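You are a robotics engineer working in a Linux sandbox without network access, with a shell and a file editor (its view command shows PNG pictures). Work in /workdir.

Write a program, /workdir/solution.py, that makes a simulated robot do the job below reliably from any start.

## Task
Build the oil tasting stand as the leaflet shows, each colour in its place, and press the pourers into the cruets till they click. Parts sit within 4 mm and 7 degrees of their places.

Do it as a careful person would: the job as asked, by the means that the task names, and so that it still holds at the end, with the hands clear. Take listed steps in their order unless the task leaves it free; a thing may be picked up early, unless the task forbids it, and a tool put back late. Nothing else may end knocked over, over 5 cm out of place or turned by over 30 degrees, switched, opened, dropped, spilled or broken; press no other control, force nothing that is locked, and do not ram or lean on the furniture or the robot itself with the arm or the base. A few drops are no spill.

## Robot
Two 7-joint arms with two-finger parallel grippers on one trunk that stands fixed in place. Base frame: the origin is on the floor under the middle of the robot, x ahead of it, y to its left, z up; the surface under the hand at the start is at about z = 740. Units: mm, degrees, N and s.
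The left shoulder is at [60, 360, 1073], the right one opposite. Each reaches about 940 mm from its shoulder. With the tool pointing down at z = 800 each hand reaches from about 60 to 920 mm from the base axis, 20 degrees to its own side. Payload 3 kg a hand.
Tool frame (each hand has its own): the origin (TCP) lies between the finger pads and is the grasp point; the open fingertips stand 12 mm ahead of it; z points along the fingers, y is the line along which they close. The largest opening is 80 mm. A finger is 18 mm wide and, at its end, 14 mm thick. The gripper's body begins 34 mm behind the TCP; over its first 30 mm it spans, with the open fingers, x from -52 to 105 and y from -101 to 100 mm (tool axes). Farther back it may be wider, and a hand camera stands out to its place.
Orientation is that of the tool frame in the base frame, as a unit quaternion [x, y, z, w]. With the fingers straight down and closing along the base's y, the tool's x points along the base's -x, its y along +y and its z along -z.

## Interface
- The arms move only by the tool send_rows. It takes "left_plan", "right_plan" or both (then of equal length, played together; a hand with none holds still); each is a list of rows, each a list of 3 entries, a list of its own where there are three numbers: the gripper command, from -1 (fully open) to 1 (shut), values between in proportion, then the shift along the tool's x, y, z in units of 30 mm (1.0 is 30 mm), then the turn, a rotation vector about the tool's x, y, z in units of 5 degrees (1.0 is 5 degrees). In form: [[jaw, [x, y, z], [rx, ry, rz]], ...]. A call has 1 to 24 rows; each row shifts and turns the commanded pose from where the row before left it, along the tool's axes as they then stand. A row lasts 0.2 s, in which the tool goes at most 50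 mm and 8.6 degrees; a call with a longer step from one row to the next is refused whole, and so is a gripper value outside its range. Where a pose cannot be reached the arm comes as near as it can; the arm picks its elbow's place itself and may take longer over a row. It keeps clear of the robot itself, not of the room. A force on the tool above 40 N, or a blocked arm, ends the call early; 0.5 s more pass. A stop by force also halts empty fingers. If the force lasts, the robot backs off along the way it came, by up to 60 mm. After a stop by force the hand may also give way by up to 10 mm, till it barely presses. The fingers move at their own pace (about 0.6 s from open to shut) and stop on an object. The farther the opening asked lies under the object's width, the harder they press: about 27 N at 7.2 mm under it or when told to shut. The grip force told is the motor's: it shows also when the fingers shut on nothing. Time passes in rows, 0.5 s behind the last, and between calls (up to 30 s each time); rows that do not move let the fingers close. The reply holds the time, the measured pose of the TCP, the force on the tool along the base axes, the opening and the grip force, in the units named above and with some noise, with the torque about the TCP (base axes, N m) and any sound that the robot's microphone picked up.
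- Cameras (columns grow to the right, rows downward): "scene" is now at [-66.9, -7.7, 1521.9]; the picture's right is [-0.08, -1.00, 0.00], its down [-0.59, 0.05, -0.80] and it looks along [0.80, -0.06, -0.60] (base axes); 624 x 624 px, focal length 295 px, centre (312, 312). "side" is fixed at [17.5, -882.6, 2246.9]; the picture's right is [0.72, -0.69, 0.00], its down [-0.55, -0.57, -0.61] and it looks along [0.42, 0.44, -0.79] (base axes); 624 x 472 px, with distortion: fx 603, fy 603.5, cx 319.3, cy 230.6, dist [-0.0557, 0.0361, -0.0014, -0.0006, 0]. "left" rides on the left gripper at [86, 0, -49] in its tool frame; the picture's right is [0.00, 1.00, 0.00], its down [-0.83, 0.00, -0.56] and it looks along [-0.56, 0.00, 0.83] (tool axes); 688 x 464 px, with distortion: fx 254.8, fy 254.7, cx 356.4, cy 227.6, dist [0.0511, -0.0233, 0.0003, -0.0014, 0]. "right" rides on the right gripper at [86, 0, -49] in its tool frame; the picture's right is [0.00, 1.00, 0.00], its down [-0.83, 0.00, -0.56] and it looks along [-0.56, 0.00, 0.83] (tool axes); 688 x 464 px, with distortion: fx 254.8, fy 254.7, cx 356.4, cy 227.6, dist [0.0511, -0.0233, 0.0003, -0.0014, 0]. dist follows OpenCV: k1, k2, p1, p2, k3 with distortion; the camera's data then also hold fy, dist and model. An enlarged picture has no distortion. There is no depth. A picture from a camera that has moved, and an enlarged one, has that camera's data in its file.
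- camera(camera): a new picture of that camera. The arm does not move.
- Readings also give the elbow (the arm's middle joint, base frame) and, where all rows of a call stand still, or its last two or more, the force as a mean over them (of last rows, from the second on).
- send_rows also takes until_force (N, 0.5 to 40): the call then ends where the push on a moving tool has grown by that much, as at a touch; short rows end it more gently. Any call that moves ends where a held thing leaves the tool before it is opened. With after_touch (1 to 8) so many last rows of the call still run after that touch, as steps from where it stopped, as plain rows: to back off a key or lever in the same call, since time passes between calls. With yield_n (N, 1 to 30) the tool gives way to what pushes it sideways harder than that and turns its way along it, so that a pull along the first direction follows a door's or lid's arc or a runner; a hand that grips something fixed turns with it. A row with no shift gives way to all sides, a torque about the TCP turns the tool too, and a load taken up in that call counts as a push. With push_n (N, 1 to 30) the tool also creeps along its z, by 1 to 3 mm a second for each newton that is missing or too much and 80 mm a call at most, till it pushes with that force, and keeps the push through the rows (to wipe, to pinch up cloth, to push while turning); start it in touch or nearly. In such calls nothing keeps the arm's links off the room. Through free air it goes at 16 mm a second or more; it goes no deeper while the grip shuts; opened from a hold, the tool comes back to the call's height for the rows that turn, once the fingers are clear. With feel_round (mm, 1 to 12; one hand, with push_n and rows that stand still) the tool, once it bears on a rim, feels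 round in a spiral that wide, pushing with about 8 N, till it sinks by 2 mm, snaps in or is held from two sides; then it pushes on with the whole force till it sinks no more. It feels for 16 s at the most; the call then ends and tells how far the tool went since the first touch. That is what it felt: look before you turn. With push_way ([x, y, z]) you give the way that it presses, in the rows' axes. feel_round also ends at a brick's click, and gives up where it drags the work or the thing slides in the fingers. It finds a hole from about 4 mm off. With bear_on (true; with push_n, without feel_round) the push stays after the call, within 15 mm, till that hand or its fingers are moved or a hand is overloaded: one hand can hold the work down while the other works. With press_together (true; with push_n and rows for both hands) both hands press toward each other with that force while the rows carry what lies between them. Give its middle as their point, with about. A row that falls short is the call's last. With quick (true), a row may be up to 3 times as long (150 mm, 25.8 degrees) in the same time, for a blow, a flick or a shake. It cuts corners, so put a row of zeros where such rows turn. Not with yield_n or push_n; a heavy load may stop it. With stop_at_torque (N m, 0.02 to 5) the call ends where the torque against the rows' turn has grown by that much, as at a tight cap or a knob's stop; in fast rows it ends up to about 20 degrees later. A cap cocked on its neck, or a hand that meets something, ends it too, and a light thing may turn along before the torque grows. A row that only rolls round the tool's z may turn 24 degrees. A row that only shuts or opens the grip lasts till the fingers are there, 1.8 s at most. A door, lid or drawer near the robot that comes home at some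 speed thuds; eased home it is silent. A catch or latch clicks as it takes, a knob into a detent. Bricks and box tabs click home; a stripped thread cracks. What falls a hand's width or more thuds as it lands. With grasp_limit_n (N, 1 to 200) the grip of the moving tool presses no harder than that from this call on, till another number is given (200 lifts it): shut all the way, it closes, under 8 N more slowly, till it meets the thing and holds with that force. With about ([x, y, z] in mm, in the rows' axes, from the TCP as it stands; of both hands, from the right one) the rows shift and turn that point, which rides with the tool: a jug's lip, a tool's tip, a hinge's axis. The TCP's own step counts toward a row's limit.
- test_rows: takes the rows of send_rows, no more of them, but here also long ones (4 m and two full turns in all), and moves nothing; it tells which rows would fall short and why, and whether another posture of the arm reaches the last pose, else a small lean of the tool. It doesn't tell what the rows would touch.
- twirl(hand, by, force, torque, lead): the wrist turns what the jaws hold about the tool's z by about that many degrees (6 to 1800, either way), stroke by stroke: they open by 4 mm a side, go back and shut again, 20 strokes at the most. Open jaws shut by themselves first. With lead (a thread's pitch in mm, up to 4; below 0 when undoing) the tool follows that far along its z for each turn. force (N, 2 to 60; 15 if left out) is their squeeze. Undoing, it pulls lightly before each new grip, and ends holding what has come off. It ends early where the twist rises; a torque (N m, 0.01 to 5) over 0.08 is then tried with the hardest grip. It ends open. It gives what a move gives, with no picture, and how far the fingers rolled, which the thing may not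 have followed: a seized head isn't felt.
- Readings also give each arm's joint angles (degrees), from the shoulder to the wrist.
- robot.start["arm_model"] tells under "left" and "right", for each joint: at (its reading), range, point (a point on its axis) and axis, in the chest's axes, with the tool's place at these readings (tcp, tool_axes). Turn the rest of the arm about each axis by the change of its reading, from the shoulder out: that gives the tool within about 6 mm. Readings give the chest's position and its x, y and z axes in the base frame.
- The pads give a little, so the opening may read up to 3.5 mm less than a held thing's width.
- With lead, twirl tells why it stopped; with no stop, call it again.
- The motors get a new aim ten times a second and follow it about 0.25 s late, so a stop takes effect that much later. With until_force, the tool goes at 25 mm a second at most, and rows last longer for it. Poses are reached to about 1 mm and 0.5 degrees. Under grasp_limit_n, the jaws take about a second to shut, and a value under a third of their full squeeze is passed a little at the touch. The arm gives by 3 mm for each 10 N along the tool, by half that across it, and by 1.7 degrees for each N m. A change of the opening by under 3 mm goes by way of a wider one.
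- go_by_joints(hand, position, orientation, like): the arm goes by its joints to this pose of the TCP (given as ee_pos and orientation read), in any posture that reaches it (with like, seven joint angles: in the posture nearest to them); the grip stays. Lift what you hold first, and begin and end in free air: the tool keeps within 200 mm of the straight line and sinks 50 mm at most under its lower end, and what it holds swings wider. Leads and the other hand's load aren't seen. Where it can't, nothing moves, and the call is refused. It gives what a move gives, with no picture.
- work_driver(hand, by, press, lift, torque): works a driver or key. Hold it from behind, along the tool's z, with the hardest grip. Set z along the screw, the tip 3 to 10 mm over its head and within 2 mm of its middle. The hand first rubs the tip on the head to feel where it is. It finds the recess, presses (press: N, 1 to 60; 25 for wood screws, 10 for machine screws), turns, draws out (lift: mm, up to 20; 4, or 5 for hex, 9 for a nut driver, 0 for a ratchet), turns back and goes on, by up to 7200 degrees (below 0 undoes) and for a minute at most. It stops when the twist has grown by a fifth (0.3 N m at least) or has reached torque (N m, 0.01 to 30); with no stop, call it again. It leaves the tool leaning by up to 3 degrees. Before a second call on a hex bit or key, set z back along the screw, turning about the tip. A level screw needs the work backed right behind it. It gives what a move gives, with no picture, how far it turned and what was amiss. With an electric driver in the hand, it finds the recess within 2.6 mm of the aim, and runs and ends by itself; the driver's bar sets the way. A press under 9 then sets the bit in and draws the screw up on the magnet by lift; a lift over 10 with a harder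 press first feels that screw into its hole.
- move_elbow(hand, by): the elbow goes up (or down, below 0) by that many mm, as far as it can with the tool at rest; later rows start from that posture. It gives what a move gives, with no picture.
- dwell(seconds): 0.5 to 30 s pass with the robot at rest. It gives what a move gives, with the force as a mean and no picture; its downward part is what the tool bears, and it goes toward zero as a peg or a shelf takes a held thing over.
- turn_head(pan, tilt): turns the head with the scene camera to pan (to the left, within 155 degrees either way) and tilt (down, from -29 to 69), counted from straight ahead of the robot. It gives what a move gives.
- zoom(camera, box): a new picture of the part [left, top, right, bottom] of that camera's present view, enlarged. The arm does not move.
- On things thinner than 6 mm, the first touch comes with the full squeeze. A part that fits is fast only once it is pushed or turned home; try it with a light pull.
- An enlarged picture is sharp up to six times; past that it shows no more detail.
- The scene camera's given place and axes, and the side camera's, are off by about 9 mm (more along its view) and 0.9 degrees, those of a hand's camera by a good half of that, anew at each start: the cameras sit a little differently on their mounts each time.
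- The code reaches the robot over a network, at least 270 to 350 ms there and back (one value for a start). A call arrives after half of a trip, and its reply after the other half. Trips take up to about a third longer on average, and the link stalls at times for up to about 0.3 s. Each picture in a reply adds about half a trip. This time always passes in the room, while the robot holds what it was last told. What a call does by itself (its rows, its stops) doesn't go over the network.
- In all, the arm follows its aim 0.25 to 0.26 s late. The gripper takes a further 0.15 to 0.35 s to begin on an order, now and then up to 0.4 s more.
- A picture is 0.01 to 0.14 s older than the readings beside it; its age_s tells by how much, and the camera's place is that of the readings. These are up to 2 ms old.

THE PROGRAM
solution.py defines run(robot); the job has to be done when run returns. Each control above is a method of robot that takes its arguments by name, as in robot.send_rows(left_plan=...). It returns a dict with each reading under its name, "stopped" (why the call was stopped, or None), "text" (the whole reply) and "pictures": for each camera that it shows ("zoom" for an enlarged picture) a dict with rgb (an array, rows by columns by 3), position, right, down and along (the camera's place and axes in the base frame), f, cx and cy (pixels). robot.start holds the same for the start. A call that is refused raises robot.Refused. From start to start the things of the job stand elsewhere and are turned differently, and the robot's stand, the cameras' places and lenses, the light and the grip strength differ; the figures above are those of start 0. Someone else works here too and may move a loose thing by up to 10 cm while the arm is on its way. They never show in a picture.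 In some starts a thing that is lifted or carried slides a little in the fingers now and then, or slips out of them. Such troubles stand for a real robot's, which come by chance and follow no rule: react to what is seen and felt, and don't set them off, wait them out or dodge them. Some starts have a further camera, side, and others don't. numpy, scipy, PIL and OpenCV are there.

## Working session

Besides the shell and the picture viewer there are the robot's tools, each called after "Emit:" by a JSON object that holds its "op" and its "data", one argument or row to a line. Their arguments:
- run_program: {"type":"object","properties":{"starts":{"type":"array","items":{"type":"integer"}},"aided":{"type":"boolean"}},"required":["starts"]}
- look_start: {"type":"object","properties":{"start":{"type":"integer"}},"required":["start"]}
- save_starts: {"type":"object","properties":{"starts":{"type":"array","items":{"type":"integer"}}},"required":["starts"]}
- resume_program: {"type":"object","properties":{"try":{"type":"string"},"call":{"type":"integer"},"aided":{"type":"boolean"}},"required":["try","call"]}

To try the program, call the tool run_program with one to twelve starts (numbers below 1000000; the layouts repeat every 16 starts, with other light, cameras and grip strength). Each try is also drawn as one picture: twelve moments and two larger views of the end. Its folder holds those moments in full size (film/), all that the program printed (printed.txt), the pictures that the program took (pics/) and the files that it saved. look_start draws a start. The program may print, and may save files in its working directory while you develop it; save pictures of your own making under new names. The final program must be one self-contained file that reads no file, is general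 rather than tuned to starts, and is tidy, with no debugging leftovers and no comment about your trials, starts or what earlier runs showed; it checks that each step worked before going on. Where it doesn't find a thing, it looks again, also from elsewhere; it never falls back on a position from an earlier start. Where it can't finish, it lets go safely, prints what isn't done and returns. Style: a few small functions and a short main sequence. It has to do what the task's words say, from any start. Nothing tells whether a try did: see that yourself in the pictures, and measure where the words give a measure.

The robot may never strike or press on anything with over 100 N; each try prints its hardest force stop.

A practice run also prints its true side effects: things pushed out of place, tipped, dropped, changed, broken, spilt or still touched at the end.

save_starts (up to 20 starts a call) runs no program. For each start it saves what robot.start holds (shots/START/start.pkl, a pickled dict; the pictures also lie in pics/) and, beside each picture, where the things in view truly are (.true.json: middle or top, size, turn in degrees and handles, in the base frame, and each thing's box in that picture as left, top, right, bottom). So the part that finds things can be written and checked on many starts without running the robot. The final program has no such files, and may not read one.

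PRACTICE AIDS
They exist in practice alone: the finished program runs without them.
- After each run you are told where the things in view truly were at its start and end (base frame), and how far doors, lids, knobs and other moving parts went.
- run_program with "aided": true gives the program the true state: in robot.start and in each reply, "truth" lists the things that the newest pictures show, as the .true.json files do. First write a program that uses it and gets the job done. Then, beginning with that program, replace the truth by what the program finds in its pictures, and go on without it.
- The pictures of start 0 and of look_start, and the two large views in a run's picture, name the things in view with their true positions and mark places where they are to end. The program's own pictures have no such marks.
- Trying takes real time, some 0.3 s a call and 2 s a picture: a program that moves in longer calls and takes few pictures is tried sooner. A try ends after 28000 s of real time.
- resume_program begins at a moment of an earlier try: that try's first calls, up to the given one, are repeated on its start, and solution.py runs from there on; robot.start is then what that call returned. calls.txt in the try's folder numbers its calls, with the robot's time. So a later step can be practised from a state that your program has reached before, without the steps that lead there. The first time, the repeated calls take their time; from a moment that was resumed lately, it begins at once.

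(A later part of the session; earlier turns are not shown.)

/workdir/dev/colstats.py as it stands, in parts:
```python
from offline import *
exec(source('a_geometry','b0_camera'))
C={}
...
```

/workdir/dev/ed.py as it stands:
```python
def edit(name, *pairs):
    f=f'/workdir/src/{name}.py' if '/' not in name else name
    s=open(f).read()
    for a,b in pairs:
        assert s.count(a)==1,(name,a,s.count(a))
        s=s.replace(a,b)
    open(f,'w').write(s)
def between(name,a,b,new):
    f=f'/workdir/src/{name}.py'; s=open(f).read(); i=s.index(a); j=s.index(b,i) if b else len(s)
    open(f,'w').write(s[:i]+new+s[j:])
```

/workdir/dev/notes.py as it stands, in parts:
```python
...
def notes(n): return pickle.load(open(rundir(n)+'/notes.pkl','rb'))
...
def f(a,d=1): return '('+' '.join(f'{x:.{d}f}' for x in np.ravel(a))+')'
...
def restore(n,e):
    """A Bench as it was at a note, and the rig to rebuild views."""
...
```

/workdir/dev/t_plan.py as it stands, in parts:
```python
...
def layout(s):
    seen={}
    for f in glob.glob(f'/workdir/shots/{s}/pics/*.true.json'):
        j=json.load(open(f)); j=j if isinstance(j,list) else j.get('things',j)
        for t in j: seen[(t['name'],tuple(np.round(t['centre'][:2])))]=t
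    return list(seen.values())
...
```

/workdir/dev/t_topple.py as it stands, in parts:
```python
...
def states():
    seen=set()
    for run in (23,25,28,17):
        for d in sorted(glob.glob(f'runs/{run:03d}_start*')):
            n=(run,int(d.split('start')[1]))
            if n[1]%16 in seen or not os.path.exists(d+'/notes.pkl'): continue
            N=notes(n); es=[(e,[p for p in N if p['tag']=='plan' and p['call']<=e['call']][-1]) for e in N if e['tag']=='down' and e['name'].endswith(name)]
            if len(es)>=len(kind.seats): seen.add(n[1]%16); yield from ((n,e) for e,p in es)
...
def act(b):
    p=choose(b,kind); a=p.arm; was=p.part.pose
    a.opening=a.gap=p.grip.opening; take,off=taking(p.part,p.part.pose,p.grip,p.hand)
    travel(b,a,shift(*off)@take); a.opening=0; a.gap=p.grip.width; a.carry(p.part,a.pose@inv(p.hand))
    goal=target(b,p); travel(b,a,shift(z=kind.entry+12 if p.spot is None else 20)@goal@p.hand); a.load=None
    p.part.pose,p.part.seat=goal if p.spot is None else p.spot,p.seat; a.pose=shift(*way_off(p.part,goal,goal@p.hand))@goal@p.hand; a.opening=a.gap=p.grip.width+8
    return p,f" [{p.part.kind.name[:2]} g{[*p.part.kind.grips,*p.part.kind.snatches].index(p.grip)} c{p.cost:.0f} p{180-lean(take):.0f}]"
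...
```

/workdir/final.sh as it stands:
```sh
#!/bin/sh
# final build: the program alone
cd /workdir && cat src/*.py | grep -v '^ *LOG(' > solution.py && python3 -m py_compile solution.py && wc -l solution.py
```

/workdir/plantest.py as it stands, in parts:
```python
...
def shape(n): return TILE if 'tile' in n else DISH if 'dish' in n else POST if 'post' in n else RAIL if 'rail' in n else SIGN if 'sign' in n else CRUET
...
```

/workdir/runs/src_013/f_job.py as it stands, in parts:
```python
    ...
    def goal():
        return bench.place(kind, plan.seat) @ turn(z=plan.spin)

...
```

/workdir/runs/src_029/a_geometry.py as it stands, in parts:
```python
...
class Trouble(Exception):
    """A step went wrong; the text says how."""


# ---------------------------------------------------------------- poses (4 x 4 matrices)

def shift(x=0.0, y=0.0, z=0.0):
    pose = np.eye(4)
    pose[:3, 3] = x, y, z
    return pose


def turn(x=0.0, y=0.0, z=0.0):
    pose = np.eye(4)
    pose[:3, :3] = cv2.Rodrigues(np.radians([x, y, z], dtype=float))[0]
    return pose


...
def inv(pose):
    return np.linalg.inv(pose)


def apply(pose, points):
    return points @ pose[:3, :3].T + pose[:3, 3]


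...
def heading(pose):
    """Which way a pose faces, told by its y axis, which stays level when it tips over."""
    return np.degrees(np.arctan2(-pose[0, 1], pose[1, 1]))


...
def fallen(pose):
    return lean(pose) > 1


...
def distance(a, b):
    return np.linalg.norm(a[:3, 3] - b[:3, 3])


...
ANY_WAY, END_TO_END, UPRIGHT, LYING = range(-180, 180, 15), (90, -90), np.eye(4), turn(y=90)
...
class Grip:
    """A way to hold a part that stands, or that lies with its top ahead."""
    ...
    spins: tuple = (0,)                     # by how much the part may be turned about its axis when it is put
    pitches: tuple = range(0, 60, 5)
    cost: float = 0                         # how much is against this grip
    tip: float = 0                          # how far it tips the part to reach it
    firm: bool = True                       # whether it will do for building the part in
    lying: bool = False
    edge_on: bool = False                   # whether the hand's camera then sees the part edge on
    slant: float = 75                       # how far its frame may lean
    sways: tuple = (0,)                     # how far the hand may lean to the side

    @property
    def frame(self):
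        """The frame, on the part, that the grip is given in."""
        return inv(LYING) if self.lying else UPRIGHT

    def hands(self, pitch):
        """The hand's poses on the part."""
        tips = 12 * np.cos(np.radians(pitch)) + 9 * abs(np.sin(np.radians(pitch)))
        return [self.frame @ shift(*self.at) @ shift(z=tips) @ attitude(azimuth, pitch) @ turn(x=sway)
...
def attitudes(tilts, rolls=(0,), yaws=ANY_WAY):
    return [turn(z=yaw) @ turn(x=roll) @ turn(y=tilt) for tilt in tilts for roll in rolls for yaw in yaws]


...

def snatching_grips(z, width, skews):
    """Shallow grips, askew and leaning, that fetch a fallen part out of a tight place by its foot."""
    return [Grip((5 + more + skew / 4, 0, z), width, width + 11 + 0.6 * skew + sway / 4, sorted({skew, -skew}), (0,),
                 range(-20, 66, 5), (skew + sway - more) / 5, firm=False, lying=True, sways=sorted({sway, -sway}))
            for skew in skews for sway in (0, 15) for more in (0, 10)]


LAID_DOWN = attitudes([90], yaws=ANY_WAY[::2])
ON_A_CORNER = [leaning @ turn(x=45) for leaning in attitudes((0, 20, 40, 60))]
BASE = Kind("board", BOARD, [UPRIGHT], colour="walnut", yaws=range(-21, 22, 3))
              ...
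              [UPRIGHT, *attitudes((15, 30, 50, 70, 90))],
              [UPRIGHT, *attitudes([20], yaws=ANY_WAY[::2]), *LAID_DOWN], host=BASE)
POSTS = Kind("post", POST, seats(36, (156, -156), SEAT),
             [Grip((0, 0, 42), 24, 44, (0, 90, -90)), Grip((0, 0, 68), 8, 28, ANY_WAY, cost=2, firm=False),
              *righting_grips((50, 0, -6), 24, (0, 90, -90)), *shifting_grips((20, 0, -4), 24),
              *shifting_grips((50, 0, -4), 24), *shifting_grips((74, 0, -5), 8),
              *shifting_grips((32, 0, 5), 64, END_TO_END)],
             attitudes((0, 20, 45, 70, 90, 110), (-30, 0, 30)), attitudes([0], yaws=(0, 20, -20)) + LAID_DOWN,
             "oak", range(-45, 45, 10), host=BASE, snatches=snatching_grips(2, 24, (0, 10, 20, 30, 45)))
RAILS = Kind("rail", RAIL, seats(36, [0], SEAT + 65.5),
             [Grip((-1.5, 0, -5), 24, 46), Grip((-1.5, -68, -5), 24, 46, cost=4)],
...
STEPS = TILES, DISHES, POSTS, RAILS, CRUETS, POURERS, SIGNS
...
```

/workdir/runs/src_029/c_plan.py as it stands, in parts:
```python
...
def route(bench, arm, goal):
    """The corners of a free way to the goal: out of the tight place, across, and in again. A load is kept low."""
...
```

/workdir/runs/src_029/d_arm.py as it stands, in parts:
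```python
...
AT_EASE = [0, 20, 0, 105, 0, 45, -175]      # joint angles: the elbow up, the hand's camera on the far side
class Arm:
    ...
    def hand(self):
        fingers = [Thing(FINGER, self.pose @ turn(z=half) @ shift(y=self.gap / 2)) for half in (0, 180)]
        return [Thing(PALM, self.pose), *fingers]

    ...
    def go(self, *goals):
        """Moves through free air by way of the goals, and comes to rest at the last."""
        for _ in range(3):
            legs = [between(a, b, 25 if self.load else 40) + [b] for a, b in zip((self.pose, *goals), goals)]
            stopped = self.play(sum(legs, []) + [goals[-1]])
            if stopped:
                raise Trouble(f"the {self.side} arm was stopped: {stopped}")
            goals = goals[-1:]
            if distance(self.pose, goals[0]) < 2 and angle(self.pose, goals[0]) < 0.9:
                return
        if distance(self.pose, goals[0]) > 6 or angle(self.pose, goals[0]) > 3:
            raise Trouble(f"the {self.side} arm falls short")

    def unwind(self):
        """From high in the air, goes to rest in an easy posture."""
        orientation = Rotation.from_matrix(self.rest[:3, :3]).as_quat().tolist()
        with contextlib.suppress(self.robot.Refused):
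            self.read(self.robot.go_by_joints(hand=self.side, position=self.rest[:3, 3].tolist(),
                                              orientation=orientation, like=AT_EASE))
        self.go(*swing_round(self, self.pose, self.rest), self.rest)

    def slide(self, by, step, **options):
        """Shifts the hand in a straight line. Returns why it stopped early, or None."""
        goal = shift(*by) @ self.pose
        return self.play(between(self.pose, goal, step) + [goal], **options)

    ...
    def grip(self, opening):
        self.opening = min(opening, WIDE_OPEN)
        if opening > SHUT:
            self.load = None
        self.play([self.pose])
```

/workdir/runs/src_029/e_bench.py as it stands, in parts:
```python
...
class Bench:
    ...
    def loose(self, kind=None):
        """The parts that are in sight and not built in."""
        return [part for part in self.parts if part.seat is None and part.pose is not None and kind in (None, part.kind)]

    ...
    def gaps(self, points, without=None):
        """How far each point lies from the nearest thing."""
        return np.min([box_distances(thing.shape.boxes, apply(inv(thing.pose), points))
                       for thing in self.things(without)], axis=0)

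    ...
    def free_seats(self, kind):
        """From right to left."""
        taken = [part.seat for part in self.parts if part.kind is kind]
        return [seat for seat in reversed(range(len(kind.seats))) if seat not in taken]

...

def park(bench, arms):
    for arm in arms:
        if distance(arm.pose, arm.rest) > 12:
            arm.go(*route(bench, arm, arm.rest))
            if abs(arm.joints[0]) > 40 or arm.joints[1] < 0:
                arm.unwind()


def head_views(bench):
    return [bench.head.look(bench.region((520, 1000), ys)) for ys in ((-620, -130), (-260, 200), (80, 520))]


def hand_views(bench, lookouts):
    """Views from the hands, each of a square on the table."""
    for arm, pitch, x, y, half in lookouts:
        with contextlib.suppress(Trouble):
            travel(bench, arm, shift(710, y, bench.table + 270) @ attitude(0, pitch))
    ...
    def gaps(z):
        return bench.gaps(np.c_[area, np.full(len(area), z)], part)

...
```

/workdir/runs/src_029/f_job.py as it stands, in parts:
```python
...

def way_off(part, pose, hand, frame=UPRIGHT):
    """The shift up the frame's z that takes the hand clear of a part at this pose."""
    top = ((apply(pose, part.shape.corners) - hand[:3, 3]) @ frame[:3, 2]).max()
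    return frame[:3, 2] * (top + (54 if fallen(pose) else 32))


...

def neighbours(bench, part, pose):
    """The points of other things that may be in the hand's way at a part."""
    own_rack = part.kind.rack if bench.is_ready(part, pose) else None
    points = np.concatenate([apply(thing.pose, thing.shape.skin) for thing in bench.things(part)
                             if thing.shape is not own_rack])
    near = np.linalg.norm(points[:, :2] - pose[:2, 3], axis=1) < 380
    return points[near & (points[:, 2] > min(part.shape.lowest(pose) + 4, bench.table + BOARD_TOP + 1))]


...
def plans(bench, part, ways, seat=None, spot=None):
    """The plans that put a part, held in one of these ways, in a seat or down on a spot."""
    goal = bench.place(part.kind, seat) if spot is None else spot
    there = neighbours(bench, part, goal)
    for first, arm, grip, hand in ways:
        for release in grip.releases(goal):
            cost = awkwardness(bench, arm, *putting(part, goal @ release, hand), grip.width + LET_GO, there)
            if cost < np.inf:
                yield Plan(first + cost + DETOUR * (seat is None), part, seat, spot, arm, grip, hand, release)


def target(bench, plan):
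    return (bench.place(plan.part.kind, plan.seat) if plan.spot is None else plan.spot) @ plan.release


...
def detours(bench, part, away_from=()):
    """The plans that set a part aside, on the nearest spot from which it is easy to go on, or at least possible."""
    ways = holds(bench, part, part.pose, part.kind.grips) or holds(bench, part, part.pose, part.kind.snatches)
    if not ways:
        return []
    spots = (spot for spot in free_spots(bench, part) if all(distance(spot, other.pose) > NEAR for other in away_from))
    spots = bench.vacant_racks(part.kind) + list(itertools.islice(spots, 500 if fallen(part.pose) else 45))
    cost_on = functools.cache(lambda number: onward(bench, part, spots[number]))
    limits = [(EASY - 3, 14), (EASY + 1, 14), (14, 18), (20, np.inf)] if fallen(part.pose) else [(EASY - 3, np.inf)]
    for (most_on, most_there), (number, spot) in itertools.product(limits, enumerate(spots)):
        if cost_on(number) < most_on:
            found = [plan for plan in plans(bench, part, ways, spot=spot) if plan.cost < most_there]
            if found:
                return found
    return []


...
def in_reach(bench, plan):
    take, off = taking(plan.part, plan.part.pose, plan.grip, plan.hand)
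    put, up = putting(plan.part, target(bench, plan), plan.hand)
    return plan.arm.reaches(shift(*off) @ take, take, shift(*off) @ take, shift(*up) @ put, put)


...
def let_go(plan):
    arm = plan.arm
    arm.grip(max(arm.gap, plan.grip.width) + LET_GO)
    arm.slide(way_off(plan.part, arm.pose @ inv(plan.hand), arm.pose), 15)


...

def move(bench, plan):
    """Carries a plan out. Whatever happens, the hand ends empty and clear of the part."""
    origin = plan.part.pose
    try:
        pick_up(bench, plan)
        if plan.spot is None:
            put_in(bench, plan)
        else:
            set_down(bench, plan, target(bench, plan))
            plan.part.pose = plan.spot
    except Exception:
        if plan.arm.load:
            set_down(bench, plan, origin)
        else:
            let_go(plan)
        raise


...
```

```bash
cd /workdir; export OMP_NUM_THREADS=1 OPENBLAS_NUM_THREADS=1; cat > /tmp/e1.py <<'E'
from ed import *
edit('a_geometry',('''    """A step went wrong; the text says how."""

''','''    """A step went wrong; the text says how."""


class FellShort(Trouble):
    """An arm's joints did not let it get to a pose."""

'''),
('''    sways: tuple = (0,)                     # how far the hand may lean to the side
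''','''    sways: tuple = (0,)                     # how far the hand may lean to the side
    axial: bool = False                     # whether the hand comes and goes along its fingers, not from above
'''),
('''LAID_DOWN = ''','''def drawing_grip(z, width, azimuths=ANY_WAY):
    """A low grip that draws a standing part out from under something."""
    return Grip((0, 0, z), width, width + 16, azimuths, (0, 20, -20), range(20, 70, 5), firm=False, axial=True)


LAID_DOWN = '''),
('''              [UPRIGHT, *attitudes([20], yaws=ANY_WAY[::2]), *LAID_DOWN], host=BASE)''',
'''              [UPRIGHT, *attitudes([20], yaws=ANY_WAY[::2]), *LAID_DOWN], host=BASE, snatches=[drawing_grip(17, 47)])'''),
('''host=BASE, snatches=snatching_grips(2, 24, (0, 10, 20, 30, 45)))''','''host=BASE,
             snatches=[*snatching_grips(2, 24), drawing_grip(42, 24, (0, 90, -90)), drawing_grip(68, 8)])'''),
('def snatching_grips(z, width, skews):','def snatching_grips(z, width):'),
('for skew in skews for sway','for skew in (0, 10, 20, 30, 45) for sway'))
edit('d_arm',('raise Trouble(f"the {self.side} arm falls short")','raise FellShort(f"the {self.side} arm falls short")'))
between('e_bench','def park(','def head_views','''def park(bench, arms):
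    """Takes the arms to rest and into an easy posture. One that gets stuck rises and goes by its joints."""
    for arm in arms:
        if distance(arm.pose, arm.rest) > 12:
            try:
                arm.go(*route(bench, arm, arm.rest))
            except FellShort:
                arm.slide((0, 0, (arm.rest - arm.pose)[2, 3]), 30)
                if arm.pose[2, 3] < bench.table + 150:
                    raise
                arm.unwind()
            if abs(arm.joints[0]) > 40 or arm.joints[1] < 0 or abs(arm.joints[4]) > 60:
                arm.unwind()


''')
between('f_job','def way_off(','def neighbours','''def way_off(part, pose, grip, hand, frame=UPRIGHT):
    """The shift that takes the hand clear of a part at this pose: as a rule, up the frame's z."""
    top = ((apply(pose, part.shape.corners) - hand[:3, 3]) @ frame[:3, 2]).max()
    return -70 * hand[:3, 2] if grip.axial else frame[:3, 2] * (top + (54 if fallen(pose) else 32))


def taking(part, pose, grip, hand):
    """The hand's pose on a part at this pose, and the shift by which it comes and goes."""
    take = pose @ turn(y=-grip.tip) @ hand
    return take, way_off(part, pose, grip, take, pose @ grip.frame)


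def putting(part, pose, grip, hand):
    """The same for putting it there."""
    x, y, z = way_off(part, pose, grip, pose @ hand)
    return pose @ hand, np.array((x, y, max(z, part.kind.entry + 10)))


''')
edit('f_job',('*putting(part, goal @ release, hand)','*putting(part, goal @ release, grip, hand)'),
('putting(plan.part, target(bench, plan), plan.hand)','putting(plan.part, target(bench, plan), plan.grip, plan.hand)'),
('way_off(plan.part, arm.pose @ inv(plan.hand), arm.pose)','way_off(plan.part, arm.pose @ inv(plan.hand), plan.grip, arm.pose)'),
('500 if fallen(part.pose) else 45','500 if fallen(part.pose) else 90'),
('''                move(bench, plan)
''','''                move(bench, plan)
                park(bench, [plan.arm] if plan.grip.lying else [])
'''))
edit('/workdir/dev/t_topple.py',('way_off(p.part,goal,goal@p.hand)','way_off(p.part,goal,p.grip,goal@p.hand)'))
E
cd dev; PYTHONPATH=. python3 /tmp/e1.py; cd ..
cat > dev/t_moved.py <<'E'
"""Dry run: a part moved by up to 100 mm.  KIND COUNT HALF"""
import time
from t_topple import *
def ease(b):
    for a in b.arms:
        a.pose,a.joints,a.load=a.rest,AT_EASE,None; a.reaches=lambda *g: True; a.go=lambda *g,a=a: setattr(a,'pose',g[-1])
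def finish(b,part,out):
    t0=time.time()
    try:
        for i in range(12):
            p,s=act(b); out+=s+p.arm.side[0]
            if part.seat is not None: break
    except Trouble as t: out+=f' TROUBLE {str(t)[:32]}'
    return out+f' {time.time()-t0:.0f}s'
if sys.argv[2]=='real':
    for n in ((30,820),(30,824)):
        e=[e for e in notes(n) if e['tag']=='trouble'][-1]; b=restore(n,e); b.rooms={}; b.step=POSTS; ease(b)
        print(finish(b,b.loose(POSTS)[0],str(n)),flush=True)
    sys.exit()
good=bad=0
for k,(n,e) in enumerate(states()):
    if k%2!=half: continue
    rng=np.random.default_rng(k)
    for trial in range(int(sys.argv[2])):
        b=restore(n,e); b.step=kind; b.rooms={}; part=min(b.loose(kind),key=lambda p:distance(p.pose,e['pose'])); ease(b)
        for _ in range(50):
            az=rng.uniform(0,6.28); pose=shift(*rng.uniform(40,100)*np.array([np.cos(az),np.sin(az),0]))@part.pose
            if b.gaps(apply(pose,part.shape.skin),part).min()>15 and 555<pose[0,3]<930: break
        else: continue
        part.pose=pose; out=finish(b,part,f"{k} L{n[1]%16} {f(pose[:2,3],0)} h{heading(pose):.0f}")
        good+=part.seat is not None; bad+=part.seat is None
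        if part.seat is None: print(out,flush=True)
print(name,'good',good,'bad',bad)
E
(timeout 200 python3 dev/t_moved.py post real 0 > /tmp/l1.txt 2>&1; timeout 150 python3 dev/t_moved.py post 2 0 >> /tmp/l1.txt 2>&1 ) & timeout 200 python3 dev/t_moved.py dish 1 1 > /tmp/l7.txt 2>&1; wait; cat /tmp/l1.txt /tmp/l7.txt
```

```text
(30, 820) [po g32 c9 p60]r [po g0 c1 p40]r 3s
(30, 824) [po g33 c15 p65]r [po g0 c2 p50]r 3s
0 L0 (920 -368) h-27 [po g1 c9 p25]l [po g0 c2 p15]l TROUBLE no post can be found and reached 2s
32 L12 (916 -313) h-0 TROUBLE the right hand finds no free way 5s
post good 38 bad 2
dish good 34 bad 0
```

```bash
cd /workdir; export OMP_NUM_THREADS=1 OPENBLAS_NUM_THREADS=1; cat > dev/t_all.py <<'E'
"""Dry run of the whole job on every layout.  HALF"""
import sys,time,glob
half=int(sys.argv[1]); sys.argv=['x','post','1','0']
import t_topple
from t_topple import *
seen=set()
for run in (30,29,25,23,28,17):
    for d in sorted(glob.glob(f'runs/{run:03d}_start*')):
        n=(run,int(d.split('start')[1]))
        if n[1]%16 in seen or n[1]%2!=half or not os.path.exists(d+'/notes.pkl'): continue
        seen.add(n[1]%16); e=[e for e in notes(n) if e['tag']=='plan'][0]; b=restore(n,e); t0=time.time(); out=f'L{n[1]%16}'
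        for a in b.arms:
            a.pose,a.joints,a.load=a.rest,AT_EASE,None; a.reaches=lambda *g: True; a.go=lambda *g,a=a: setattr(a,'pose',g[-1])
        try:
            for kd in STEPS:
                b.step=t_topple.kind=kd
                for i in range(12):
                    p,s=act(b)
                    if p.seat is None or p.cost>9: out+=s+('>' if p.seat is None else '')
                    if not b.free_seats(kd): break
        except Trouble as t: out+=f' TROUBLE {t}'
        print(out,'left',sum(p.seat is None for p in b.parts),f'{time.time()-t0:.0f}s',flush=True)
E
timeout 420 python3 dev/t_all.py 0 > /tmp/l1.txt 2>&1 & timeout 420 python3 dev/t_all.py 1 > /tmp/l7.txt 2>&1; wait; cat /tmp/l1.txt /tmp/l7.txt
```

```text
L0 [po g1 c9 p25]> [si g9 c16 p20] left 0 30s
L4 [si g9 c15 p25] left 0 28s
L8 [po g1 c11 p55]> [po g1 c15 p55]> [si g9 c16 p25] left 0 33s
L10 [si g9 c15 p25] left 0 24s
L12 [po g1 c14 p55]> [si g9 c16 p25] left 0 28s
L2 [di g0 c9 p50]> [si g8 c15 p10] left 0 40s
L6 [po g0 c10 p5] [si g9 c16 p20] left 0 23s
L14 [si g9 c15 p25] left 0 23s
L0 [po g1 c9 p25]> [si g9 c16 p20] left 0 30s
L4 [si g9 c15 p25] left 0 28s
L8 [po g1 c11 p55]> [po g1 c15 p55]> [si g9 c16 p25] left 0 32s
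L10 [si g9 c15 p25] left 0 25s
L12 [po g1 c14 p55]> [si g9 c16 p25] left 0 28s
L2 [di g0 c9 p50]> [si g8 c15 p10] left 0 41s
L6 [po g0 c10 p5] [si g9 c16 p20] left 0 23s
L14 [si g9 c15 p25] left 0 24s
```

```bash
cd /workdir; export OMP_NUM_THREADS=1 OPENBLAS_NUM_THREADS=1; sed -i 's/^half=int/quarter=int/; s/n\[1\]%2!=half/n[1]%4!=quarter/' dev/t_all.py
timeout 420 python3 dev/t_all.py 1 > /tmp/l1.txt 2>&1 & timeout 420 python3 dev/t_all.py 3 > /tmp/l7.txt 2>&1; wait; cat /tmp/l1.txt /tmp/l7.txt; ./final.sh; awk 'length>122{print FILENAME": "FNR": "length}' solution.py; grep -n "LOG\|truth\|pickle\|open(" solution.py; python3 -m pyflakes solution.py 2>&1 | head
```

```text
L1 [po g1 c9 p30]> [si g9 c16 p25] left 0 29s
L5 [po g1 c11 p35]> [si g9 c16 p20] left 0 37s
L9 [di g0 c9 p55]> [si g9 c16 p25] left 0 44s
L13 [po g1 c10 p50]> [si g9 c16 p20] left 0 43s
L7 [po g1 c13 p55]> [si g9 c16 p25] left 0 28s
L11 [si g9 c16 p25] left 0 35s
L3 [si g9 c16 p20] left 0 33s
L15 [si g8 c15 p10] left 0 35s
1620 solution.py
python3.13: No module named pyflakes
```

```bash
cd /workdir; cp solution.py runs/final_031.py; mkdir -p runs/src_031; cp src/*.py runs/src_031/
```

```text
(no output)
```

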